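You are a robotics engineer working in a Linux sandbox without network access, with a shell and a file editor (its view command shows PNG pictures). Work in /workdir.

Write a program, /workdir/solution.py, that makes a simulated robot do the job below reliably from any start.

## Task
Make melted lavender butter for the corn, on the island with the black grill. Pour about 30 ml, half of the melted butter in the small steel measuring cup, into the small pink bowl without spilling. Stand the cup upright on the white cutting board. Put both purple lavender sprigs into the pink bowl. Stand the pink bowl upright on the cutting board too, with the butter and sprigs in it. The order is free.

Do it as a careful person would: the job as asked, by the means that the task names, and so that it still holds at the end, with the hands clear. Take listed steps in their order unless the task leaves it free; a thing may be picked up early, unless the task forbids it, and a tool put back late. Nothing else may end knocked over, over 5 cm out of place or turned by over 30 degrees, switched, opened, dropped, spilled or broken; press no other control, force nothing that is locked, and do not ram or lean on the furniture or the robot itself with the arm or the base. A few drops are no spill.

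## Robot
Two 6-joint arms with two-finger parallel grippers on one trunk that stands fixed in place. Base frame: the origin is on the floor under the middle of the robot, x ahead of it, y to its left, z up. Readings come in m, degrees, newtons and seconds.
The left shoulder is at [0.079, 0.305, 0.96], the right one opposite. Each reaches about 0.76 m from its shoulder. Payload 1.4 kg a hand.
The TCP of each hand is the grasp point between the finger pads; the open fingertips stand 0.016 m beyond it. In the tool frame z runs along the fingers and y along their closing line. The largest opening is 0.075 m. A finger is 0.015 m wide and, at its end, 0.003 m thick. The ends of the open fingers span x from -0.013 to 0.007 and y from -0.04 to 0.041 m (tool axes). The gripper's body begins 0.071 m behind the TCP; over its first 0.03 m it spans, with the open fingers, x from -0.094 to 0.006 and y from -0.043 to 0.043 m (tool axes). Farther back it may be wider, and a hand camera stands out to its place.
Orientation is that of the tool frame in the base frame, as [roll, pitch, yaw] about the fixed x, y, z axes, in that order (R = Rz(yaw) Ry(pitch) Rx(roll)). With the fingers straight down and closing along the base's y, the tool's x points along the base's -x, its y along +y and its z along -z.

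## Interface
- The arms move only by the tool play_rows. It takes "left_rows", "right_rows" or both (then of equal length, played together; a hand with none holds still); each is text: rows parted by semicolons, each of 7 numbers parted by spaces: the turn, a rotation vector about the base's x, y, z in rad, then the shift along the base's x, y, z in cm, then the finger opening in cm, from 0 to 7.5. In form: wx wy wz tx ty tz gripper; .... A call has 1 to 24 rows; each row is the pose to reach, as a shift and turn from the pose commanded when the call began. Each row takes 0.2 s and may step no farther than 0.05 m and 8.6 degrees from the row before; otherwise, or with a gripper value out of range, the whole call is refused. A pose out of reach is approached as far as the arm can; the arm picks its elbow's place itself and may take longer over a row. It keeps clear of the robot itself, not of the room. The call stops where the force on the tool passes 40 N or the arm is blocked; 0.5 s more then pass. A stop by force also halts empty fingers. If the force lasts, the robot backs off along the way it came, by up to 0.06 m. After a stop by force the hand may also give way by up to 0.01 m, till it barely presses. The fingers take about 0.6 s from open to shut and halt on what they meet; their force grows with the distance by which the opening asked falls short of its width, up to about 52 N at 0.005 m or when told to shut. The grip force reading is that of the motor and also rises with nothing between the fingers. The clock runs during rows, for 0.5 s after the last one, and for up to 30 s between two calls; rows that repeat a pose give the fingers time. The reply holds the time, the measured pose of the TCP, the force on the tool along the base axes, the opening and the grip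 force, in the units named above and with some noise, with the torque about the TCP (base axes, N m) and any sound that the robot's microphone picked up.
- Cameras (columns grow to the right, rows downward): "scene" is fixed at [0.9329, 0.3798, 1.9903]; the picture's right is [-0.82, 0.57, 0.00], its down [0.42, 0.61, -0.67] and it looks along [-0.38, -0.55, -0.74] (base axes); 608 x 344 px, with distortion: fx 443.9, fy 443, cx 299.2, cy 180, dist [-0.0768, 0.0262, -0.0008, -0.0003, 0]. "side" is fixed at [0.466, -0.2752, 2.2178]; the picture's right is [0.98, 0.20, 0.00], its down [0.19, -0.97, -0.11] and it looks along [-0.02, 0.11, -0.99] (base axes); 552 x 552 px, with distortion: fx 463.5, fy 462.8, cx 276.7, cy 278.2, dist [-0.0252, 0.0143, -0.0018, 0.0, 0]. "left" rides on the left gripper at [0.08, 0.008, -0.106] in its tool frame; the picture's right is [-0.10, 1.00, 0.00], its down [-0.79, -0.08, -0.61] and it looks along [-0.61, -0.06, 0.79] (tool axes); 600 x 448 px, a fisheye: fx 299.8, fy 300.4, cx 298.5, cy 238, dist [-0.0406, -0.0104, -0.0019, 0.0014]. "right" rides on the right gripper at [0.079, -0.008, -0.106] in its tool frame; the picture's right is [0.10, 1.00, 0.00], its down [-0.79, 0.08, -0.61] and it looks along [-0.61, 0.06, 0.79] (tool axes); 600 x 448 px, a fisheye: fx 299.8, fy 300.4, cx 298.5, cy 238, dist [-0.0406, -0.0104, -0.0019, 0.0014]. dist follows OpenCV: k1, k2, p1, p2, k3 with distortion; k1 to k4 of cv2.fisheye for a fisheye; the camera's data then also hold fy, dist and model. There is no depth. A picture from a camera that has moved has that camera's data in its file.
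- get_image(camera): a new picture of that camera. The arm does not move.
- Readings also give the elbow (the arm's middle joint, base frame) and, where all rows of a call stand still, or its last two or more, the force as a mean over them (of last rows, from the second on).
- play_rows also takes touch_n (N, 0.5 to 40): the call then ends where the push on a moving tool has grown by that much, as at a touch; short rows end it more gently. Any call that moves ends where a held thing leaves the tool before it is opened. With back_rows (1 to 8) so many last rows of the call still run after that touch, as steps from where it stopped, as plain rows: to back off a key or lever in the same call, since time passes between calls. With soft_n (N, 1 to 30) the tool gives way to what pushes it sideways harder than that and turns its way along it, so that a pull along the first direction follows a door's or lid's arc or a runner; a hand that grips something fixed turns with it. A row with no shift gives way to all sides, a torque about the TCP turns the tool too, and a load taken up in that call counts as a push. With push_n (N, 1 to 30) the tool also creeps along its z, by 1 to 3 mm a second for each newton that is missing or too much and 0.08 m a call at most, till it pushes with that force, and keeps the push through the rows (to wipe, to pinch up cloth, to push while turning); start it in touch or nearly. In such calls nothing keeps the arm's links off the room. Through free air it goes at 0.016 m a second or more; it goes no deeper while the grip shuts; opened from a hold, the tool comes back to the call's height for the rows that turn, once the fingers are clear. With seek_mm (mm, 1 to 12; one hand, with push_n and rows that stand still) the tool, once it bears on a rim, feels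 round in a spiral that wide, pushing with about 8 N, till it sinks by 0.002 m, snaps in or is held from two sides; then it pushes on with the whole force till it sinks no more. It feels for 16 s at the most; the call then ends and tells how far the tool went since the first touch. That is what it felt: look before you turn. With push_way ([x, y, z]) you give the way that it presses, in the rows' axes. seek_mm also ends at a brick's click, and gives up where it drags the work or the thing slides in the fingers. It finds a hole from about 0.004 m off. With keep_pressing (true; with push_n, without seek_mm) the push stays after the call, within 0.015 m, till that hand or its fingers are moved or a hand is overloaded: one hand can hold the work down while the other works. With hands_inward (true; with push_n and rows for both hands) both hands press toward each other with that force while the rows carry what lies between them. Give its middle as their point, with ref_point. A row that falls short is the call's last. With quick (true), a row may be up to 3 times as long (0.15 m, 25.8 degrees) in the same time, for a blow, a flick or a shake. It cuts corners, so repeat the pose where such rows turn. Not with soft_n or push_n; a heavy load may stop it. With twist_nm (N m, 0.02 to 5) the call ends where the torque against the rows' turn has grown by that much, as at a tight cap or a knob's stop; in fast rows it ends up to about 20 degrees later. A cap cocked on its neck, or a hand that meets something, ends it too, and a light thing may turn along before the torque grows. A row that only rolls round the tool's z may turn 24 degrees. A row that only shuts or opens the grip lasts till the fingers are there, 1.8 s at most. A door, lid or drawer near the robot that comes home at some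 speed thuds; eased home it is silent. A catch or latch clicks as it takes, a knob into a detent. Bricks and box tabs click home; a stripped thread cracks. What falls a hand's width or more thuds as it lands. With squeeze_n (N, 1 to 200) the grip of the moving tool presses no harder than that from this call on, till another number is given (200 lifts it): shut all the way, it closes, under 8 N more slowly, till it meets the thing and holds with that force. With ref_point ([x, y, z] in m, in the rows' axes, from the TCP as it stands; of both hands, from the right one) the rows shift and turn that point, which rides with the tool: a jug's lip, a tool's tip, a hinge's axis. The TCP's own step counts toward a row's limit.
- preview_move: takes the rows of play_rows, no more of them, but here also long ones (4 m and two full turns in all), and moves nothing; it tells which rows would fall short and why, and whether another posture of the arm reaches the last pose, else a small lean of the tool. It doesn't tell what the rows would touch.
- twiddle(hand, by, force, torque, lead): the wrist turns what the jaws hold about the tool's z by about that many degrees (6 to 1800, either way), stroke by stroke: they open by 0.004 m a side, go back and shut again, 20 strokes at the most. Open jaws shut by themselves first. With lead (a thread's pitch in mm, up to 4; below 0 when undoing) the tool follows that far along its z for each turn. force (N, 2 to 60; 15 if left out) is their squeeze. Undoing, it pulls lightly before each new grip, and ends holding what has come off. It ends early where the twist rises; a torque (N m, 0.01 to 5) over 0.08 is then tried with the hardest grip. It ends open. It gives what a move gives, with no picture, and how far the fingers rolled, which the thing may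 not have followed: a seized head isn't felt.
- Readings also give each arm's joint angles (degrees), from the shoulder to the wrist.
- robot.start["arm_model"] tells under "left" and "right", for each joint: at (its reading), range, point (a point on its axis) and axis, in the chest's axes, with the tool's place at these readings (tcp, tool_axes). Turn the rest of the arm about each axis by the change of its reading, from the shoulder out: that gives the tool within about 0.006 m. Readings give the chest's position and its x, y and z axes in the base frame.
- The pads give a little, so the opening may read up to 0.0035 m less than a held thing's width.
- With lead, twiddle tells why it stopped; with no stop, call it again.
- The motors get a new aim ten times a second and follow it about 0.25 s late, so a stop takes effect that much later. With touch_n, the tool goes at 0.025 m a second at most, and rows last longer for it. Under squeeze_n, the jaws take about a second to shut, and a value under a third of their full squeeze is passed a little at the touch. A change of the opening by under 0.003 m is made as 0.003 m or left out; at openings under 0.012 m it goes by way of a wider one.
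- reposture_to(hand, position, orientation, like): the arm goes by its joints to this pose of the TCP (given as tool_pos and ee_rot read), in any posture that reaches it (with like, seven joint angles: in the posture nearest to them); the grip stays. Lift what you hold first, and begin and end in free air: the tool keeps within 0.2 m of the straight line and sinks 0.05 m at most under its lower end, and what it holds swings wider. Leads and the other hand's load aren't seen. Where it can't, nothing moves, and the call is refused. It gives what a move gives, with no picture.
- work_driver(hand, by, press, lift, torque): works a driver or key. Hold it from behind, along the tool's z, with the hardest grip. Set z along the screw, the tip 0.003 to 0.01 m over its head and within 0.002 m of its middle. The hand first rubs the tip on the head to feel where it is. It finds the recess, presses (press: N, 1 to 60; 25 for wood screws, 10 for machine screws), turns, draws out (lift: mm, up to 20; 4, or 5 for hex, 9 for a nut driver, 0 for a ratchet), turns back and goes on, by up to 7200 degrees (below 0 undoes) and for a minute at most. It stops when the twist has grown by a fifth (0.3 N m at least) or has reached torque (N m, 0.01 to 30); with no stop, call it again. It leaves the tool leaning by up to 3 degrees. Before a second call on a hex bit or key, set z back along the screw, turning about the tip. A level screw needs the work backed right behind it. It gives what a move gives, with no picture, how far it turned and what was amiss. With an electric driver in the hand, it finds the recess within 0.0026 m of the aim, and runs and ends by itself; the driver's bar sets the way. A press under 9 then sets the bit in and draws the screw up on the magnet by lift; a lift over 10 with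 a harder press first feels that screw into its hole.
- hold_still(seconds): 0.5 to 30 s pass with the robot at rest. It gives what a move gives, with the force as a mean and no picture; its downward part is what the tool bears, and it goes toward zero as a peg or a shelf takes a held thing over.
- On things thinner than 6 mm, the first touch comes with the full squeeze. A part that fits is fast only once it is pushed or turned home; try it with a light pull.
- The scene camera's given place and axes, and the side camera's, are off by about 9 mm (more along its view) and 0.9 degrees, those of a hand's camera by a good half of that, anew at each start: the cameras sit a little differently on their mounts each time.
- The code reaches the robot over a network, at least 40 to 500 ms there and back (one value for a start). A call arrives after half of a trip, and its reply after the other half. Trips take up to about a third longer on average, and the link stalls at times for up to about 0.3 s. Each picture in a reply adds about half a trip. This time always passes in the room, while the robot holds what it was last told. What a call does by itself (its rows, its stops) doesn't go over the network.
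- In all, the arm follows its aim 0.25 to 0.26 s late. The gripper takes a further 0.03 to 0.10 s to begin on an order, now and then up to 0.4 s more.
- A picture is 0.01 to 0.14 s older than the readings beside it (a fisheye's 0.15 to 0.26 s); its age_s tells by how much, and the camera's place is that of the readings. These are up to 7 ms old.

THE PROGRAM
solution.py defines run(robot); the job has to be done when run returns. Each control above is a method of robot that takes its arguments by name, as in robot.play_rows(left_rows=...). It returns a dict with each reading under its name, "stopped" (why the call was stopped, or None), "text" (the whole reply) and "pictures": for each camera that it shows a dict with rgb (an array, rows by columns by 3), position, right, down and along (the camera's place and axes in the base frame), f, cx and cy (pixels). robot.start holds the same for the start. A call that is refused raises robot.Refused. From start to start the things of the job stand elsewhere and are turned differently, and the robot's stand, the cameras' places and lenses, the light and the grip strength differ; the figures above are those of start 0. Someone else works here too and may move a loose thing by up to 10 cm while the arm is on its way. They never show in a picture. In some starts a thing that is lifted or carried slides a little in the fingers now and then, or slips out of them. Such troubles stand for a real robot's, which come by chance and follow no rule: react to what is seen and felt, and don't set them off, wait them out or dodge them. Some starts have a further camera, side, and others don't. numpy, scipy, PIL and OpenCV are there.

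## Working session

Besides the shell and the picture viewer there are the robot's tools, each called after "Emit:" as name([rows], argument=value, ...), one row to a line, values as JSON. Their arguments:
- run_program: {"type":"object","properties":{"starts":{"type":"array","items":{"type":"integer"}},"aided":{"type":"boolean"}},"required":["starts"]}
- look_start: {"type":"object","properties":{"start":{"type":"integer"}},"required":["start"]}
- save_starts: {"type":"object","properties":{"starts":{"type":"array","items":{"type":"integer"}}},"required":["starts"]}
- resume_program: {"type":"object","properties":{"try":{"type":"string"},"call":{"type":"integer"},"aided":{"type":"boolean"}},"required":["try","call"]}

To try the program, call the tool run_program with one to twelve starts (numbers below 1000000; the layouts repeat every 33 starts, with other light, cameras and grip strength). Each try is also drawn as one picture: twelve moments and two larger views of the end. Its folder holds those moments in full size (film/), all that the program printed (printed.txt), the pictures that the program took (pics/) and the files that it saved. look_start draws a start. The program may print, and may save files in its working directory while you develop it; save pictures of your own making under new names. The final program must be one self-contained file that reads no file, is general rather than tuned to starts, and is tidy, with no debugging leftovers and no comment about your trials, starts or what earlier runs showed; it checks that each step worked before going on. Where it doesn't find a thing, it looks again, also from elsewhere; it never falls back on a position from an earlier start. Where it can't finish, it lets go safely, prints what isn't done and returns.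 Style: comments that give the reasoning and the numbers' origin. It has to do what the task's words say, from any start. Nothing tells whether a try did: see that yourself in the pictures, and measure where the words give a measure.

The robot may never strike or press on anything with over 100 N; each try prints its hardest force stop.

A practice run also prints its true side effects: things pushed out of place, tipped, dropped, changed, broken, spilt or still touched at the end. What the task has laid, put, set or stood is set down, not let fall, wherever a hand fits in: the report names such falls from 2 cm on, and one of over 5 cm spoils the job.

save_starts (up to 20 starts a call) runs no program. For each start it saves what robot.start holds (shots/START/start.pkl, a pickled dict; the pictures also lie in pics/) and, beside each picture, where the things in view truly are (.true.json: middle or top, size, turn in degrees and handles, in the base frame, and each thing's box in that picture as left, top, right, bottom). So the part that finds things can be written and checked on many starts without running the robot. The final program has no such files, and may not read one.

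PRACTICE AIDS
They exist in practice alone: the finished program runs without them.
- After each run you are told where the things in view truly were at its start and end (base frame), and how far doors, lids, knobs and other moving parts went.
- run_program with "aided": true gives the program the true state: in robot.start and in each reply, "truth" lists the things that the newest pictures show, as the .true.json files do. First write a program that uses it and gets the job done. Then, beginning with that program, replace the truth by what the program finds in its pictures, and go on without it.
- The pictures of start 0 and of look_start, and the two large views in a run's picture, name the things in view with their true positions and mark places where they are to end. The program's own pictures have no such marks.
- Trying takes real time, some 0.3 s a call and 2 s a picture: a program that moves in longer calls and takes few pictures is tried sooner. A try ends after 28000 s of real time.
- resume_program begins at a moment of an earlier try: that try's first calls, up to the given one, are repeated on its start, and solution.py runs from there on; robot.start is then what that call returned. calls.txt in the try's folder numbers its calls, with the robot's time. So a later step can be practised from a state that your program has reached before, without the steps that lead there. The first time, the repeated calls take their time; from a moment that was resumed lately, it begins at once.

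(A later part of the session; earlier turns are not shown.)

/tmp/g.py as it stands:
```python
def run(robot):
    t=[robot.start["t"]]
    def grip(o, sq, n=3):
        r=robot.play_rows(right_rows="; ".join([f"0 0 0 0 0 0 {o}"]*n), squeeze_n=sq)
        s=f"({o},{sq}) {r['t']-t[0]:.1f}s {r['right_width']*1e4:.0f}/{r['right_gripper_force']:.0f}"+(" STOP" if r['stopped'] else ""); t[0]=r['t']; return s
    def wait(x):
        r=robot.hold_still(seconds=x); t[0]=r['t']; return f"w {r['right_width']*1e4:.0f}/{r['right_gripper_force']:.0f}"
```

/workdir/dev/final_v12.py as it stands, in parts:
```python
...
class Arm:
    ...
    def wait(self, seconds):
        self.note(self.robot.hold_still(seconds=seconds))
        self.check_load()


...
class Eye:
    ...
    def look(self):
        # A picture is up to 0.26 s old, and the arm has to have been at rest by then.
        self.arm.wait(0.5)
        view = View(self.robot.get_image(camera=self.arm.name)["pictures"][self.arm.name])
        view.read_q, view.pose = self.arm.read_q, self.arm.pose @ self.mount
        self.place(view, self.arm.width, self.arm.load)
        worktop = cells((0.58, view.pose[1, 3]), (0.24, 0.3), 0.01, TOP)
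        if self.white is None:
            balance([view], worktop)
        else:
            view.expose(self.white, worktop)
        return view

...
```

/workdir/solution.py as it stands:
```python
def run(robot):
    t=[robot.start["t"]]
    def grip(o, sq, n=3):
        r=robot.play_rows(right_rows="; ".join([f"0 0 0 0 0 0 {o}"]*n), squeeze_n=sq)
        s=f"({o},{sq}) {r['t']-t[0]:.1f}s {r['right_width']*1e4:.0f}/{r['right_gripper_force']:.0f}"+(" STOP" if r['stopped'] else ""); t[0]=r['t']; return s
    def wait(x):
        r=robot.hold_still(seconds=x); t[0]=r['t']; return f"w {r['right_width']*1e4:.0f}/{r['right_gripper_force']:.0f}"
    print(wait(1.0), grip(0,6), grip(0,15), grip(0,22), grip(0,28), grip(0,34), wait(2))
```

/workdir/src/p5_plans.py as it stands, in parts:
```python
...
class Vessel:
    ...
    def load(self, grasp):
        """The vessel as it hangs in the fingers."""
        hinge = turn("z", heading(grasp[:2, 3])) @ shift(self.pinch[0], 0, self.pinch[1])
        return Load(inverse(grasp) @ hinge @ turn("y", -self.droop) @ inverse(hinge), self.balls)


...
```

Emit:
resume_program(try="089_start490", call=127)

```text
start 490: the program ran to its end; ended at 260 s after 7 calls; force stops 0; side effects: lavender sprig is still touched; picture: runs/105_start490/film.png
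truly, at the start (base frame, m): measuring cup middle [0.442, -0.53, 0.946], turned -99.0 degrees; small bowl middle [0.484, -0.242, 0.957], turned 90.0 degrees; cutting board top [0.716, -0.452, 0.924], turned 90.0 degrees; lavender sprig middle [0.326, -0.182, 0.924], turned -172.0 degrees; pink bowl top [0.484, -0.242, 0.927], turned 90.0 degrees; lavender sprig middle [0.363, -0.21, 0.924], turned -180.0 degrees; teaspoon middle [0.325, -0.383, 0.928], turned -83.0 degrees; electric grill cord middle [0.449, 0.484, 0.93]; corn cob middle [0.428, 0.048, 1.077], turned -90.0 degrees; corn cob middle [0.504, 0.076, 1.076], turned 90.0 degrees; grill plate middle [0.542, 0.078, 1.048], turned 90.0 degrees; chicken thigh middle [0.603, 0.168, 1.066]; electric grill middle [0.542, 0.078, 0.98], turned 90.0 degrees; jar cap middle [0.525, -0.659, 1.032], turned 117.0 degrees; lavender jar middle [0.525, -0.659, 0.976], turned 117.0 degrees; tongs middle [0.647, 0.385, 0.935], turned -170.0 degrees
truly, at the end (base frame, m): measuring cup middle [0.644, -0.548, 0.95], turned -116.0 degrees; small bowl middle [0.484, -0.242, 0.957], turned 90.0 degrees; cutting board top [0.716, -0.452, 0.924], turned 90.0 degrees; lavender sprig middle [0.326, -0.182, 0.925], turned -172.0 degrees; pink bowl top [0.484, -0.242, 0.927], turned 90.0 degrees; lavender sprig middle [0.363, -0.21, 0.924], turned -180.0 degrees; teaspoon middle [0.325, -0.383, 0.928], turned -83.0 degrees; electric grill cord middle [0.449, 0.484, 0.93]; corn cob middle [0.428, 0.048, 1.077], turned -90.0 degrees; corn cob middle [0.504, 0.076, 1.076], turned 90.0 degrees; grill plate middle [0.542, 0.078, 1.048], turned 90.0 degrees; chicken drumstick middle [0.579, -0.004, 1.066]; chicken thigh middle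 [0.603, 0.168, 1.066]; electric grill middle [0.542, 0.078, 0.98], turned 90.0 degrees; tongs middle [0.647, 0.385, 0.935], turned -170.0 degrees; chicken thigh middle [0.652, -0.009, 1.065]
w 130/0 (0,6) 2.1s 50/9 (0,15) 1.2s 47/16 (0,22) 1.2s 47/23 (0,28) 1.2s 43/28 (0,34) 1.2s 40/33 w 40/33
```

```bash
cd /workdir; cp /tmp/g.py solution.py; cat >> solution.py <<'E'
    print(wait(1.0), grip(0,6), grip(0,22), grip(0,34), grip(0,40), grip(0,45), wait(2))
E
```

```text
(no output)
```

Emit:
resume_program(try="089_start490", call=127)

```text
start 490: the program ran to its end; ended at 260 s after 7 calls; force stops 0; side effects: lavender sprig broken; lavender sprig is still touched; picture: runs/106_start490/film.png
truly, at the start (base frame, m): measuring cup middle [0.442, -0.53, 0.946], turned -99.0 degrees; small bowl middle [0.484, -0.242, 0.957], turned 90.0 degrees; cutting board top [0.716, -0.452, 0.924], turned 90.0 degrees; lavender sprig middle [0.326, -0.182, 0.924], turned -172.0 degrees; pink bowl top [0.484, -0.242, 0.927], turned 90.0 degrees; lavender sprig middle [0.363, -0.21, 0.924], turned -180.0 degrees; teaspoon middle [0.325, -0.383, 0.928], turned -83.0 degrees; electric grill cord middle [0.449, 0.484, 0.93]; corn cob middle [0.428, 0.048, 1.077], turned -90.0 degrees; corn cob middle [0.504, 0.076, 1.076], turned 90.0 degrees; grill plate middle [0.542, 0.078, 1.048], turned 90.0 degrees; chicken thigh middle [0.603, 0.168, 1.066]; electric grill middle [0.542, 0.078, 0.98], turned 90.0 degrees; jar cap middle [0.525, -0.659, 1.032], turned 117.0 degrees; lavender jar middle [0.525, -0.659, 0.976], turned 117.0 degrees; tongs middle [0.647, 0.385, 0.935], turned -170.0 degrees
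truly, at the end (base frame, m): measuring cup middle [0.644, -0.548, 0.95], turned -116.0 degrees; small bowl middle [0.484, -0.242, 0.957], turned 90.0 degrees; cutting board top [0.716, -0.452, 0.924], turned 90.0 degrees; lavender sprig middle [0.326, -0.182, 0.925], turned -172.0 degrees; pink bowl top [0.484, -0.242, 0.927], turned 90.0 degrees; lavender sprig middle [0.363, -0.21, 0.924], turned -180.0 degrees; teaspoon middle [0.325, -0.383, 0.928], turned -83.0 degrees; electric grill cord middle [0.449, 0.484, 0.93]; corn cob middle [0.428, 0.048, 1.077], turned -90.0 degrees; corn cob middle [0.504, 0.076, 1.076], turned 90.0 degrees; grill plate middle [0.542, 0.078, 1.048], turned 90.0 degrees; chicken drumstick middle [0.579, -0.004, 1.066]; chicken thigh middle [0.603, 0.168, 1.066]; electric grill middle [0.542, 0.078, 0.98], turned 90.0 degrees; tongs middle [0.647, 0.385, 0.935], turned -170.0 degrees; chicken thigh middle [0.652, -0.009, 1.065]
w 130/0 (0,6) 2.1s 50/9 (0,22) 1.2s 47/21 (0,34) 1.2s 40/32 (0,40) 1.2s 40/32 (0,45) 1.2s 22/60 w 18/60
```

```bash
cd /workdir; cp /tmp/g.py solution.py; cat >> solution.py <<'E'
    for o in (0.6,0.55,0.5,0.45,0.42,0.4,0.38,0.35):
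        out=[]
        for k in range(3):
            out+= [grip(o,200), wait(0.5)]; grip(1.3,200)
        print(*out)
E
```

```text
(no output)
```

Emit:
resume_program(try="089_start490", call=127)

```text
start 490: the program ran to its end; ended at 340 s after 72 calls; force stops 0; side effects: lavender sprig broken; picture: runs/107_start490/film.png
truly, at the start (base frame, m): measuring cup middle [0.442, -0.53, 0.946], turned -99.0 degrees; small bowl middle [0.484, -0.242, 0.957], turned 90.0 degrees; cutting board top [0.716, -0.452, 0.924], turned 90.0 degrees; lavender sprig middle [0.326, -0.182, 0.924], turned -172.0 degrees; pink bowl top [0.484, -0.242, 0.927], turned 90.0 degrees; lavender sprig middle [0.363, -0.21, 0.924], turned -180.0 degrees; teaspoon middle [0.325, -0.383, 0.928], turned -83.0 degrees; electric grill cord middle [0.449, 0.484, 0.93]; corn cob middle [0.428, 0.048, 1.077], turned -90.0 degrees; corn cob middle [0.504, 0.076, 1.076], turned 90.0 degrees; grill plate middle [0.542, 0.078, 1.048], turned 90.0 degrees; chicken thigh middle [0.603, 0.168, 1.066]; electric grill middle [0.542, 0.078, 0.98], turned 90.0 degrees; jar cap middle [0.525, -0.659, 1.032], turned 117.0 degrees; lavender jar middle [0.525, -0.659, 0.976], turned 117.0 degrees; tongs middle [0.647, 0.385, 0.935], turned -170.0 degrees
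truly, at the end (base frame, m): measuring cup middle [0.644, -0.548, 0.95], turned -116.0 degrees; small bowl middle [0.484, -0.242, 0.957], turned 90.0 degrees; cutting board top [0.716, -0.452, 0.924], turned 90.0 degrees; lavender sprig middle [0.325, -0.182, 0.924], turned -172.0 degrees; pink bowl top [0.484, -0.242, 0.927], turned 90.0 degrees; lavender sprig middle [0.363, -0.21, 0.924], turned -180.0 degrees; teaspoon middle [0.325, -0.383, 0.928], turned -83.0 degrees; electric grill cord middle [0.449, 0.484, 0.93]; corn cob middle [0.428, 0.048, 1.077], turned -90.0 degrees; corn cob middle [0.504, 0.076, 1.076], turned 90.0 degrees; grill plate middle [0.542, 0.078, 1.048], turned 90.0 degrees; chicken drumstick middle [0.579, -0.004, 1.066]; chicken thigh middle [0.603, 0.168, 1.066]; electric grill middle [0.542, 0.078, 0.98], turned 90.0 degrees; tongs middle [0.647, 0.385, 0.935], turned -170.0 degrees; chicken thigh middle [0.652, -0.009, 1.065]
(0.6,200) 1.2s 58/0 w 58/0 (0.6,200) 1.2s 58/1 w 58/1 (0.6,200) 1.4s 54/2 w 54/2
(0.55,200) 1.4s 54/3 w 54/2 (0.55,200) 1.4s 50/4 w 50/3 (0.55,200) 1.3s 65/0 w 65/0
(0.5,200) 1.4s 54/2 w 54/3 (0.5,200) 1.4s 50/4 w 50/4 (0.5,200) 1.4s 50/5 w 50/4
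(0.45,200) 1.4s 50/5 w 50/5 (0.45,200) 1.4s 50/5 w 50/5 (0.45,200) 1.4s 50/6 w 50/6
(0.42,200) 1.2s 50/6 w 50/6 (0.42,200) 1.3s 50/6 w 50/6 (0.42,200) 1.2s 50/6 w 50/6
(0.4,200) 1.4s 50/6 w 50/6 (0.4,200) 1.2s 50/6 w 50/6 (0.4,200) 1.2s 50/6 w 50/5
(0.38,200) 1.0s 43/4 STOP w 43/4 (0.38,200) 1.7s 43/0 w 36/4 (0.38,200) 1.4s 40/3 w 40/3
(0.35,200) 1.2s 40/2 w 40/1 (0.35,200) 1.6s 36/3 w 36/2 (0.35,200) 1.4s 36/3 w 36/3
```

```bash
cd /workdir; cp /tmp/g.py solution.py; cat >> solution.py <<'E'
    def g(o,sq): return " ".join(grip(o,sq).split()[2:])
    for o in (0.45,0.5,0.55):
        out=[]
        for k in range(14):
            out.append(g(o,200)+">"+g(0,6)); grip(1.3,200)
        print(o," | ".join(out))
E
```

```text
(no output)
```

Emit:
resume_program(try="089_start490", call=127)

```text
start 490: the program ran to its end; ended at 434 s after 126 calls; force stops 0; side effects: lavender sprig broken; picture: runs/108_start490/film.png
truly, at the start (base frame, m): measuring cup middle [0.442, -0.53, 0.946], turned -99.0 degrees; small bowl middle [0.484, -0.242, 0.957], turned 90.0 degrees; cutting board top [0.716, -0.452, 0.924], turned 90.0 degrees; lavender sprig middle [0.326, -0.182, 0.924], turned -172.0 degrees; pink bowl top [0.484, -0.242, 0.927], turned 90.0 degrees; lavender sprig middle [0.363, -0.21, 0.924], turned -180.0 degrees; teaspoon middle [0.325, -0.383, 0.928], turned -83.0 degrees; electric grill cord middle [0.449, 0.484, 0.93]; corn cob middle [0.428, 0.048, 1.077], turned -90.0 degrees; corn cob middle [0.504, 0.076, 1.076], turned 90.0 degrees; grill plate middle [0.542, 0.078, 1.048], turned 90.0 degrees; chicken thigh middle [0.603, 0.168, 1.066]; electric grill middle [0.542, 0.078, 0.98], turned 90.0 degrees;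 jar cap middle [0.525, -0.659, 1.032], turned 117.0 degrees; lavender jar middle [0.525, -0.659, 0.976], turned 117.0 degrees; tongs middle [0.647, 0.385, 0.935], turned -170.0 degrees
truly, at the end (base frame, m): measuring cup middle [0.644, -0.548, 0.95], turned -116.0 degrees; small bowl middle [0.484, -0.242, 0.957], turned 90.0 degrees; cutting board top [0.716, -0.452, 0.924], turned 90.0 degrees; lavender sprig middle [0.325, -0.182, 0.924], turned -172.0 degrees; pink bowl top [0.484, -0.242, 0.927], turned 90.0 degrees; lavender sprig middle [0.363, -0.21, 0.924], turned -180.0 degrees; teaspoon middle [0.325, -0.383, 0.928], turned -83.0 degrees; electric grill cord middle [0.449, 0.484, 0.93]; corn cob middle [0.428, 0.048, 1.077], turned -90.0 degrees; corn cob middle [0.504, 0.076, 1.076], turned 90.0 degrees; grill plate middle [0.542, 0.078, 1.048], turned 90.0 degrees; chicken drumstick middle [0.579, -0.004, 1.066]; chicken thigh middle [0.603, 0.168, 1.066]; electric grill middle [0.542, 0.078, 0.98], turned 90.0 degrees; tongs middle [0.647, 0.385, 0.935], turned -170.0 degrees; chicken thigh middle [0.652, -0.009, 1.065]
0.45 61/11>43/7 | 47/1>32/10 | 47/0>29/9 | 36/0>29/10 | 54/0>29/10 | 54/0>29/9 | 54/0>29/10 | 54/0>29/10 | 54/0>29/10 | 54/0>29/10 | 54/0>29/10 | 54/0>29/10 | 54/0>29/10 | 54/0>29/10
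0.5 54/0>29/10 | 54/0>29/10 | 54/0>29/10 | 54/0>29/10 | 54/0>29/10 | 54/0>29/10 | 54/0>29/10 | 54/0>29/10 | 54/0>29/10 | 54/0>29/10 | 54/0>29/10 | 54/0>29/10 | 54/0>29/10 | 54/0>29/10
0.55 54/0>29/10 | 54/0>29/10 | 54/0>29/10 | 54/0>29/10 | 54/0>29/10 | 54/0>29/10 | 54/0>29/10 | 54/0>29/10 | 54/0>29/10 | 54/0>29/10 | 54/0>29/10 | 54/0>29/10 | 54/0>29/10 | 54/0>29/9
```

```bash
cd /workdir; cat > solution.py <<'E'
from collections import Counter
def run(robot):
    t=[robot.start["t"]]
    def go(rows, **k):
        r=robot.play_rows(right_rows="; ".join(f"0 0 0 0 0 {z} {o}" for z,o in rows), **k)
        d=r['t']-t[0]; t[0]=r['t']; return round(r['right_width']*1e4), round(r['right_gripper_force']), d
    for w in (1.2,1.25,1.3,1.35,1.4,1.45,1.5,1.55,1.6,1.65,1.7,1.9,2.1,2.3):
        out=[]; w0=[]
        for k in range(20):
            w0.append(go([(0,w)]*3,squeeze_n=200)[0]); out.append(go([(0.5 if k%2 else -0.5,0)],squeeze_n=6))
        f=lambda o:" ".join(f"{a}"+(f"/{b}" if b>1 else "")+(f"x{n}" if n>1 else "") for (a,b),n in sorted(Counter(x[:2] for x in o).items()))
        print(w, sorted(set(w0)), "short:", f([o for o in out if o[2]<1.1]), "long:", f([o for o in out if o[2]>=1.1]))
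E
```

```text
(no output)
```

Emit:
resume_program(try="089_start490", call=114)

```text
start 490: the program ran to its end; ended at 959 s after 560 calls; force stops 0; side effects: none; picture: runs/109_start490/film.png
truly, at the start (base frame, m): measuring cup middle [0.442, -0.53, 0.946], turned -99.0 degrees; small bowl middle [0.484, -0.242, 0.957], turned 90.0 degrees; cutting board top [0.716, -0.452, 0.924], turned 90.0 degrees; lavender sprig middle [0.326, -0.182, 0.924], turned -172.0 degrees; pink bowl top [0.484, -0.242, 0.927], turned 90.0 degrees; lavender sprig middle [0.363, -0.21, 0.924], turned -180.0 degrees; teaspoon middle [0.325, -0.383, 0.928], turned -83.0 degrees; electric grill cord middle [0.449, 0.484, 0.93]; corn cob middle [0.428, 0.048, 1.077], turned -90.0 degrees; corn cob middle [0.504, 0.076, 1.076], turned 90.0 degrees; grill plate middle [0.542, 0.078, 1.048], turned 90.0 degrees; chicken thigh middle [0.603, 0.168, 1.066]; electric grill middle [0.542, 0.078, 0.98], turned 90.0 degrees; jar cap middle [0.525, -0.659, 1.032], turned 117.0 degrees; lavender jar middle [0.525, -0.659, 0.976], turned 117.0 degrees; tongs middle [0.647, 0.385, 0.935], turned -170.0 degrees
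truly, at the end (base frame, m): measuring cup middle [0.644, -0.548, 0.95], turned -116.0 degrees; small bowl middle [0.484, -0.242, 0.957], turned 90.0 degrees; cutting board top [0.716, -0.452, 0.924], turned 90.0 degrees; lavender sprig middle [0.326, -0.182, 0.924], turned -172.0 degrees; pink bowl top [0.484, -0.242, 0.927], turned 90.0 degrees; lavender sprig middle [0.363, -0.21, 0.924], turned -180.0 degrees; teaspoon middle [0.325, -0.383, 0.928], turned -83.0 degrees; electric grill cord middle [0.449, 0.484, 0.93]; corn cob middle [0.428, 0.048, 1.077], turned -90.0 degrees; corn cob middle [0.504, 0.076, 1.076], turned 90.0 degrees; chicken drumstick middle [0.579, -0.004, 1.066]; grill plate middle [0.542, 0.078, 1.048], turned 90.0 degrees; chicken thigh middle [0.603, 0.168, 1.066]; electric grill middle [0.542, 0.078, 0.98], turned 90.0 degrees; tongs middle [0.647, 0.385, 0.935], turned -170.0 degrees; chicken thigh middle [0.652, -0.009, 1.065]
1.2 [115, 119, 122] short: 0x2 0/46x2 4 7 long: 0x8 0/46x3 4x3
1.25 [119, 122, 130] short: 0x8 0/34 long: 0x7 0/46 4x2 7
1.3 [130, 133] short: 0x3 7 long: 0x12 0/24 0/44 4x2
1.35 [130, 137, 140] short: 0x3 0/21 0/34 0/35 7 long: 0x4 0/11 0/34x3 0/35x5
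1.4 [140] short: 0/12x2 0/34x2 0/35x4 long: 0/12x2 0/34x5 0/35x5
1.45 [140] short: 0/11 0/12 0/34x2 0/35x6 long: 0/11 0/12 0/34x3 0/35x5
1.5 [151] short: 0 0/11x3 0/12x9 long: 0 0/11x3 0/12x3
1.55 [151, 158] short: 0x2 25 long: 0x13 0/10 0/29 0/34 0/35
1.6 [158, 162] short: 0x8 0/32 40 long: 0x9 0/34
1.65 [158, 162, 166, 169] short: 0x5 4 long: 0x10 0/42 0/46 4 7
1.7 [169] short: 0/11 40x6 43 long: 0/6x2 0/12 0/34x6 0/35x3
1.9 [191] short: 0/34 25 79x5 101 long: 0x9 0/34 0/35x2
2.1 [209, 212] short: 104 112 119 long: 0 0/8 0/11x9 0/12x6
2.3 [230] short: 130x6 140 long: 0/11 0/34x2 40x10
```

```bash
cd /workdir; cp /tmp/g.py solution.py; cat >> solution.py <<'E'
    def g(o,sq):
        s=grip(o,sq).split(); w,f=map(float,s[2].split('/')); return " ".join(s[1:]),w,f
    out=[]
    for k in range(25):
        s,w,f=g(0.4,6)
        if f>=4: s2,w,f=g(0,6); s+=">"+s2
        out.append(s)
        if w<39: break
        grip(1.3,200)
    print(" | ".join(out))
E
```

```text
(no output)
```

Emit:
resume_program(try="089_start490", call=127)

```text
start 490: the program ran to its end; ended at 308 s after 41 calls; force stops 0; side effects: lavender sprig broken; lavender sprig is still touched; picture: runs/110_start490/film.png
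truly, at the start (base frame, m): measuring cup middle [0.442, -0.53, 0.946], turned -99.0 degrees; small bowl middle [0.484, -0.242, 0.957], turned 90.0 degrees; cutting board top [0.716, -0.452, 0.924], turned 90.0 degrees; lavender sprig middle [0.326, -0.182, 0.924], turned -172.0 degrees; pink bowl top [0.484, -0.242, 0.927], turned 90.0 degrees; lavender sprig middle [0.363, -0.21, 0.924], turned -180.0 degrees; teaspoon middle [0.325, -0.383, 0.928], turned -83.0 degrees; electric grill cord middle [0.449, 0.484, 0.93]; corn cob middle [0.428, 0.048, 1.077], turned -90.0 degrees; corn cob middle [0.504, 0.076, 1.076], turned 90.0 degrees; grill plate middle [0.542, 0.078, 1.048], turned 90.0 degrees; chicken thigh middle [0.603, 0.168, 1.066]; electric grill middle [0.542, 0.078, 0.98], turned 90.0 degrees; jar cap middle [0.525, -0.659, 1.032], turned 117.0 degrees; lavender jar middle [0.525, -0.659, 0.976], turned 117.0 degrees; tongs middle [0.647, 0.385, 0.935], turned -170.0 degrees
truly, at the end (base frame, m): measuring cup middle [0.644, -0.548, 0.95], turned -116.0 degrees; small bowl middle [0.484, -0.242, 0.957], turned 90.0 degrees; cutting board top [0.716, -0.452, 0.924], turned 90.0 degrees; lavender sprig middle [0.326, -0.183, 0.925], turned -172.0 degrees; pink bowl top [0.484, -0.242, 0.927], turned 90.0 degrees; lavender sprig middle [0.363, -0.21, 0.924], turned -180.0 degrees; teaspoon middle [0.325, -0.383, 0.928], turned -83.0 degrees; electric grill cord middle [0.449, 0.484, 0.93]; corn cob middle [0.428, 0.048, 1.077], turned -90.0 degrees; corn cob middle [0.504, 0.076, 1.076], turned 90.0 degrees; grill plate middle [0.542, 0.078, 1.048], turned 90.0 degrees; chicken drumstick middle [0.579, -0.004, 1.066]; chicken thigh middle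 [0.603, 0.168, 1.066]; electric grill middle [0.542, 0.078, 0.98], turned 90.0 degrees; tongs middle [0.647, 0.385, 0.935], turned -170.0 degrees; chicken thigh middle [0.652, -0.009, 1.065]
1.5s 43/3 STOP | 1.6s 43/3 | 1.6s 43/2 | 1.5s 43/3 | 1.6s 43/2 | 1.6s 43/3 | 1.6s 43/2 | 1.6s 43/3 | 1.4s 50/0 | 1.4s 43/5>1.3s 43/5 | 1.4s 50/0 | 1.4s 43/5>1.2s 43/5 | 1.6s 43/5>1.2s 43/5 | 1.6s 43/4>1.2s 43/4 | 1.5s 43/3 | 1.5s 43/3 | 1.6s 43/4>1.2s 43/4 | 1.6s 43/4>1.2s 32/8
```

```bash
cd /workdir; cp /tmp/g.py solution.py; cat >> solution.py <<'E'
    def g(o,sq):
        s=grip(o,sq).split(); w,f=map(float,s[2].split('/')); return " ".join(s[2:]),w,f
    def lift(z,o):
        r=robot.play_rows(right_rows="; ".join(f"0 0 0 0 0 {z*k/4} {o}" for k in range(1,5))); t[0]=r['t']
        return f"{r['right_width']*1e4:.0f}/{r['right_gripper_force']:.0f}"+(" STOP" if r['stopped'] else "")
    for k in range(14):
        out=[]
        for o in (0.62,0.54,0.46,0.38,0.30,0.22):
            s,w,f=g(o,200); out.append(s)
            if f>=4: break
            grip(1.3,200)
        out+=["up",lift(2,o),lift(-2,o)]
        print(o,*out); grip(1.3,200)
E
```

```text
(no output)
```

Emit:
resume_program(try="089_start490", call=127)

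```text
start 490: the program ran to its end; ended at 496 s after 178 calls; force stops 0; side effects: lavender sprig broken; picture: runs/111_start490/film.png
truly, at the start (base frame, m): measuring cup middle [0.442, -0.53, 0.946], turned -99.0 degrees; small bowl middle [0.484, -0.242, 0.957], turned 90.0 degrees; cutting board top [0.716, -0.452, 0.924], turned 90.0 degrees; lavender sprig middle [0.326, -0.182, 0.924], turned -172.0 degrees; pink bowl top [0.484, -0.242, 0.927], turned 90.0 degrees; lavender sprig middle [0.363, -0.21, 0.924], turned -180.0 degrees; teaspoon middle [0.325, -0.383, 0.928], turned -83.0 degrees; electric grill cord middle [0.449, 0.484, 0.93]; corn cob middle [0.428, 0.048, 1.077], turned -90.0 degrees; corn cob middle [0.504, 0.076, 1.076], turned 90.0 degrees; grill plate middle [0.542, 0.078, 1.048], turned 90.0 degrees; chicken thigh middle [0.603, 0.168, 1.066]; electric grill middle [0.542, 0.078, 0.98], turned 90.0 degrees; jar cap middle [0.525, -0.659, 1.032], turned 117.0 degrees; lavender jar middle [0.525, -0.659, 0.976], turned 117.0 degrees; tongs middle [0.647, 0.385, 0.935], turned -170.0 degrees
truly, at the end (base frame, m): measuring cup middle [0.644, -0.548, 0.95], turned -116.0 degrees; small bowl middle [0.484, -0.242, 0.957], turned 90.0 degrees; cutting board top [0.716, -0.452, 0.924], turned 90.0 degrees; lavender sprig middle [0.328, -0.185, 0.922], turned -172.0 degrees; pink bowl top [0.484, -0.242, 0.927], turned 90.0 degrees; lavender sprig middle [0.363, -0.21, 0.924], turned -180.0 degrees; teaspoon middle [0.325, -0.383, 0.928], turned -83.0 degrees; electric grill cord middle [0.449, 0.484, 0.93]; corn cob middle [0.428, 0.048, 1.077], turned -90.0 degrees; corn cob middle [0.504,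 0.076, 1.076], turned 90.0 degrees; chicken drumstick middle [0.579, -0.004, 1.066]; grill plate middle [0.542, 0.078, 1.048], turned 90.0 degrees; chicken thigh middle [0.603, 0.168, 1.066]; electric grill middle [0.542, 0.078, 0.98], turned 90.0 degrees; tongs middle [0.647, 0.385, 0.935], turned -170.0 degrees; chicken thigh middle [0.652, -0.009, 1.065]
0.54 65/3 65/6 up 65/6 65/6
0.3 58/0 54/1 54/0 43/1 36/7 up 36/7 36/8
0.38 72/0 65/0 47/0 40/4 up 40/4 40/4
0.38 58/0 54/0 43/0 40/5 up 40/5 40/5
0.3 58/0 54/0 47/0 40/3 STOP 32/34 up 32/4 32/5
0.3 65/0 47/0 50/0 43/0 32/4 STOP up 32/3 32/4
0.3 65/0 43/0 50/0 43/0 29/4 up 29/5 29/4
0.22 61/0 61/0 43/0 47/0 36/0 14/0 up 25/0 25/0
0.22 50/0 43/0 50/0 40/0 36/0 14/0 up 29/0 29/0
0.22 58/0 58/0 58/0 32/0 22/0 25/0 up 29/0 29/0
0.22 58/0 54/0 50/0 40/0 40/0 18/0 up 14/0 14/0
0.22 72/0 43/0 50/0 36/0 36/0 29/0 up 18/0 18/0
0.22 58/0 54/0 50/0 40/0 40/0 22/0 up 22/0 22/0
0.22 61/0 61/0 40/0 40/0 40/0 32/7 up 32/7 32/7
```

```bash
cd /workdir; cp dev/final_v12.py solution.py; cmp solution.py runs/089_start490/solution.py && echo same; grep -n -i -v -E "^[0-9]+ [0-9.]+ s (play_rows|hold_still|get_image)$" runs/089_start489/calls.txt | head; sed -n 105,200p runs/089_start489/calls.txt | tr '\n' ';' | sed 's/play_rows/P/g; s/hold_still/H/g; s/get_image/I/g; s/ s / /g'; ls runs/089_start489/film
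```

```text
same
105 224.4 I;106 228.8 P;107 229.8 H;108 229.9 I;109 234.7 P;110 235.8 H;111 235.9 I;112 238.8 P;113 239.9 H;114 240.0 I;115 242.7 P;116 243.6 P;117 245.0 P;118 246.5 P;119 247.9 P;120 249.3 P;121 250.1 P;122 250.8 P;123 252.4 P;124 257.4 P;125 258.4 H;126 258.5 I;127 261.0 P;128 262.0 P;129 263.4 P;130 265.0 P;131 265.8 P;132 269.4 P;133 270.5 H;134 270.6 I;135 279.0 P;136 280.1 H;137 280.2 I;138 284.1 P;139 285.2 H;140 285.3 I;141 288.1 P;142 289.9 P;143 291.5 P;144 293.1 P;145 294.1 H;146 294.2 I;147 298.1 P;148 299.2 H;149 299.3 I;150 301.7 P;151 302.9 P;152 305.9 P;153 307.0 H;154 307.1 I;155 311.0 P;156 312.1 H;157 312.1 I;158 315.5 P;159 316.5 H;160 316.6 I;161 318.1 P;162 319.2 H;163 319.2 I;164 320.5 P;165 323.3 P;166 324.3 P;167 325.7 P;168 328.9 P;169 330.9 P;170 332.1 P;171 333.0 P;172 337.7 P;173 339.1 P;174 340.7 P;175 342.1 P;176 343.4 P;177 344.8 P;178 346.4 P;179 347.4 P;180 349.6 P;181 350.6 H;182 350.7 I;183 355.0 P;184 356.1 H;185 356.2 I;186 358.6 P;187 359.7 H;188 359.8 I;189 363.2 P;190 364.6 P;191 366.0 P;192 369.4 P;193 371.5 P;194 372.9 P;195 374.3 P;196 375.4 H;197 375.5 I;198 380.4 P;199 381.5 H;200 381.6 I;00_0s.png
01_21s.png
02_58s.png
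03_78s.png
04_133s.png
05_162s.png
06_208s.png
07_248s.png
08_311s.png
09_366s.png
10_455s.png
11_527s.png
```

View /workdir/runs/089_start489/film.png

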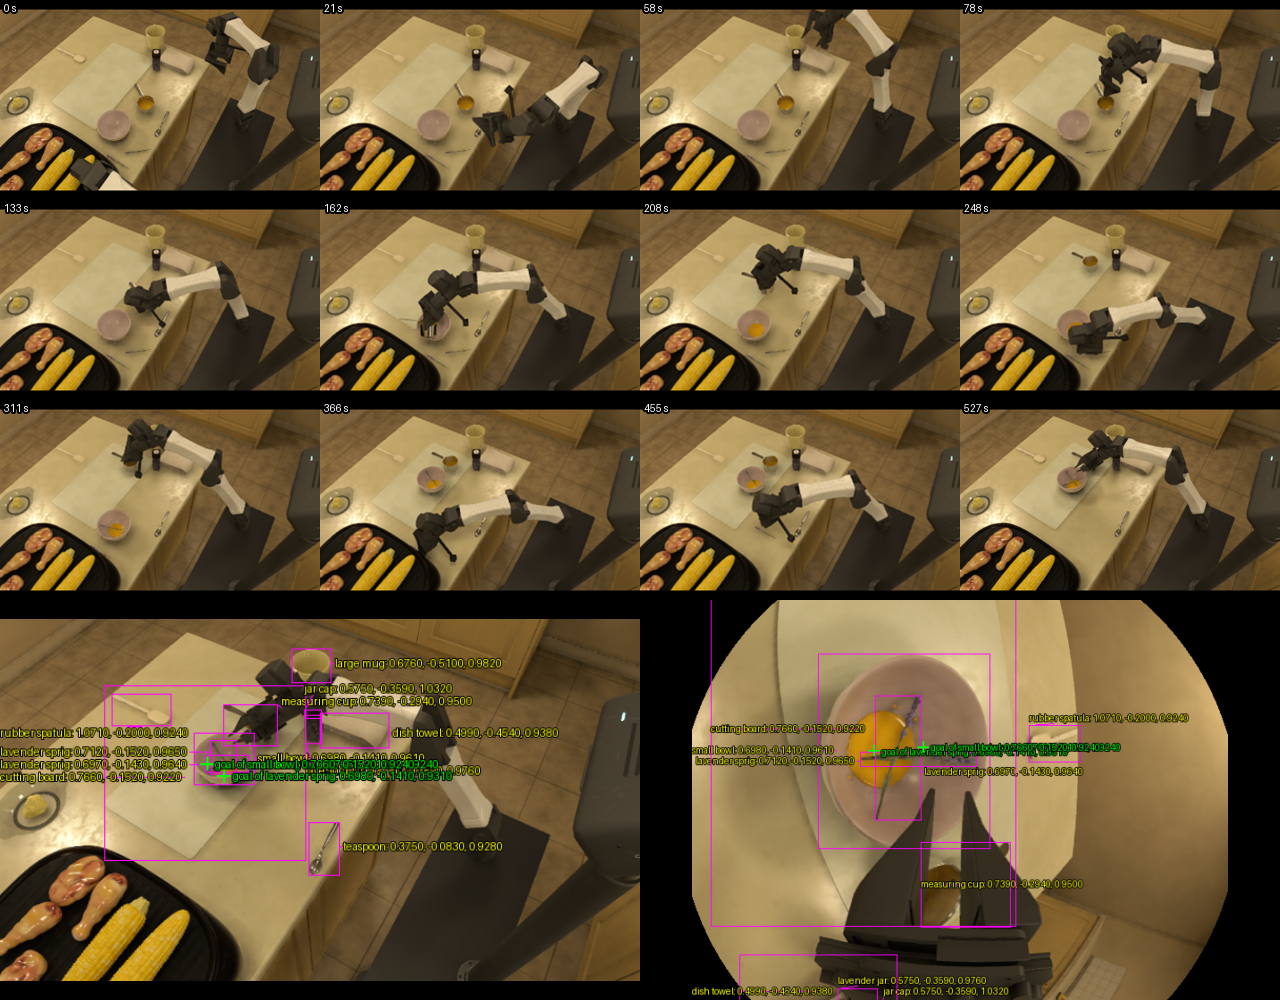

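```bash
cd /workdir; sed -n 201,270p runs/089_start489/calls.txt | tr '\n' ';' | sed 's/play_rows/P/g; s/hold_still/H/g; s/get_image/I/g; s/ s / /g'; ls runs/089_start489/pics/*right.png | xargs -n1 basename | cut -c1-3 | tr '\n' ' '; python3 - <<'E'
import json,glob
for f in sorted(glob.glob('/workdir/runs/089_start489/pics/*right.json'))[-24:]:
    d=json.load(open(f)); print(f[-14:-11], [round(x,3) for x in d['position']], end='; ')
E
```

```text
201 384.0 P;202 385.0 H;203 385.1 I;204 387.6 P;205 388.6 P;206 389.6 P;207 390.6 P;208 392.0 P;209 395.4 P;210 397.4 P;211 398.8 P;212 400.1 P;213 401.1 H;214 401.2 I;215 403.1 P;216 404.2 H;217 404.2 I;218 407.1 P;219 408.1 H;220 408.2 I;221 410.2 P;222 411.3 H;223 411.4 I;224 414.6 P;225 416.7 P;226 417.9 P;227 422.1 P;228 423.1 H;229 423.2 I;230 425.5 P;231 426.6 H;232 426.7 I;233 432.1 P;234 433.2 H;235 433.2 I;236 439.5 P;237 440.6 H;238 440.7 I;239 442.7 P;240 443.8 H;241 443.9 I;242 446.3 P;243 447.3 P;244 448.7 P;245 450.1 P;246 453.5 P;247 455.4 P;248 456.6 P;249 458.5 P;250 459.6 H;251 459.6 I;252 462.3 P;253 463.4 H;254 463.4 I;255 465.6 P;256 466.6 H;257 466.7 I;258 469.6 P;259 471.0 P;260 472.4 P;261 473.8 P;262 475.1 P;263 475.9 P;264 476.7 P;265 477.5 P;266 478.3 P;267 480.4 P;268 482.2 P;269 486.7 P;270 487.8 H;000 006 009 013 016 023 026 030 034 040 043 049 053 057 071 076 080 085 089 094 098 103 107 112 127 130 134 137 150 159 163 166 173 176 181 185 188 191 212 215 218 228 231 234 246 249 253 256 262 265 269 272 275 286 289 292 307 316 319 324 327 330 333 215 [0.379, 0.103, 1.067]; 218 [0.381, 0.13, 1.01]; 228 [0.297, 0.094, 1.07]; 231 [0.347, 0.109, 1.056]; 234 [0.368, 0.128, 1.001]; 246 [0.355, 0.094, 1.055]; 249 [0.343, 0.083, 1.062]; 253 [0.339, 0.091, 1.052]; 256 [0.36, 0.104, 1.003]; 262 [0.575, -0.02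, 1.145]; 265 [0.609, -0.139, 1.192]; 269 [0.34, 0.088, 1.061]; 272 [0.361, 0.1, 1.056]; 275 [0.366, 0.111, 0.994]; 286 [0.313, 0.069, 1.117]; 289 [0.337, 0.01, 1.054]; 292 [0.36, 0.028, 1.0]; 307 [0.628, -0.263, 1.025]; 316 [0.649, -0.256, 1.131]; 319 [0.526, -0.375, 1.215]; 324 [0.301, -0.272, 1.207]; 327 [0.463, -0.249, 1.171]; 330 [0.446, -0.174, 1.175]; 333 [0.571, -0.121, 1.167]; 
```

```bash
cd /workdir; cat > solution.py <<'E'
def run(robot):
    s = robot.start
    print({k: s[k] for k in s if k.startswith("right") and "elbow" not in k}, s["t"], s.get("stopped"))
E
```

```text
(no output)
```

Emit:
resume_program(try="089_start489", call=225)

```text
start 489: the program ran to its end; ended at 417 s after 0 calls; force stops 1, the hardest at 40 N; side effects: none; picture: runs/112_start489/film.png
truly, at the start (base frame, m): measuring cup middle [0.521, -0.139, 0.946], turned -32.0 degrees; small bowl middle [0.534, 0.058, 0.957], turned 90.0 degrees; cutting board top [0.766, -0.152, 0.924], turned 90.0 degrees; lavender sprig middle [0.443, 0.171, 0.924], turned 0.0 degrees; pink bowl top [0.534, 0.058, 0.927], turned 90.0 degrees; lavender sprig middle [0.397, 0.088, 0.924], turned 40.0 degrees; corn cob middle [0.478, 0.348, 1.077], turned -90.0 degrees; corn cob middle [0.554, 0.376, 1.076], turned 90.0 degrees; dish towel middle [0.499, -0.454, 0.938], its own corners [[0.574, -0.417, 0.934], [0.573, -0.488, 0.927], [0.592, -0.487, 0.939], [0.604, -0.44, 0.926]], 20% lying open; grill plate middle [0.592, 0.378, 1.048], turned 90.0 degrees; electric grill middle [0.592, 0.378, 0.98], turned 90.0 degrees; chicken drumstick middle [0.629, 0.296, 1.066]; jar cap middle [0.575, -0.359, 1.032], turned 117.0 degrees; lavender jar middle [0.575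, -0.359, 0.976], turned 117.0 degrees; teaspoon middle [0.375, -0.083, 0.928], turned -83.0 degrees; chicken thigh middle [0.653, 0.468, 1.066]
truly, at the end (base frame, m): measuring cup middle [0.739, -0.294, 0.95], turned -1.0 degrees; small bowl middle [0.698, -0.141, 0.961], turned 54.0 degrees; cutting board top [0.766, -0.152, 0.924], turned 90.0 degrees; lavender sprig middle [0.502, 0.094, 0.924], turned -9.0 degrees; pink bowl top [0.698, -0.141, 0.931], turned 54.0 degrees; lavender sprig middle [0.712, -0.152, 0.965], turned -13.0 degrees; teaspoon middle [0.375, -0.083, 0.928], turned -83.0 degrees; chicken drumstick middle [0.629, 0.296, 1.066]; corn cob middle [0.478, 0.348, 1.077], turned -90.0 degrees; electric grill middle [0.592, 0.378, 0.98], turned 90.0 degrees; corn cob middle [0.554, 0.376, 1.076], turned 90.0 degrees; chicken thigh middle [0.702, 0.291, 1.065]; grill plate middle [0.592, 0.378, 1.048], turned 90.0 degrees; cutting board middle [0.766, -0.152, 0.922], turned 89.0 degrees; chicken drumstick middle [0.709, 0.402, 1.066]; chicken thigh middle [0.653, 0.468, 1.066]
{'right_tool_pos': [0.499, 0.1055, 0.9517], 'right_ee_rot': [164.5, 37.9, 160.0], 'right_ft_force': [-4.6, -3.6, -2.1], 'right_torque': [-0.12, 0.09, -0.08], 'right_width': 0.0281, 'right_gripper_force': 0.1, 'right_joint angles': [46.7, 62.0, 0.0, 22.2, 63.5, 115.9, 53.7], "right joints allow a turn about the tool's z of": [60.0, 0.0]} 416.7 stopped in row 5 (right hand): the force on the tool passed its limit at 40 N (the readings are from after the stop); the commanded pose is now the measured one
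```

```bash
cd /workdir; cp dev/final_v12.py solution.py; cmp solution.py runs/089_start490/solution.py && echo same
```

```text
same
```

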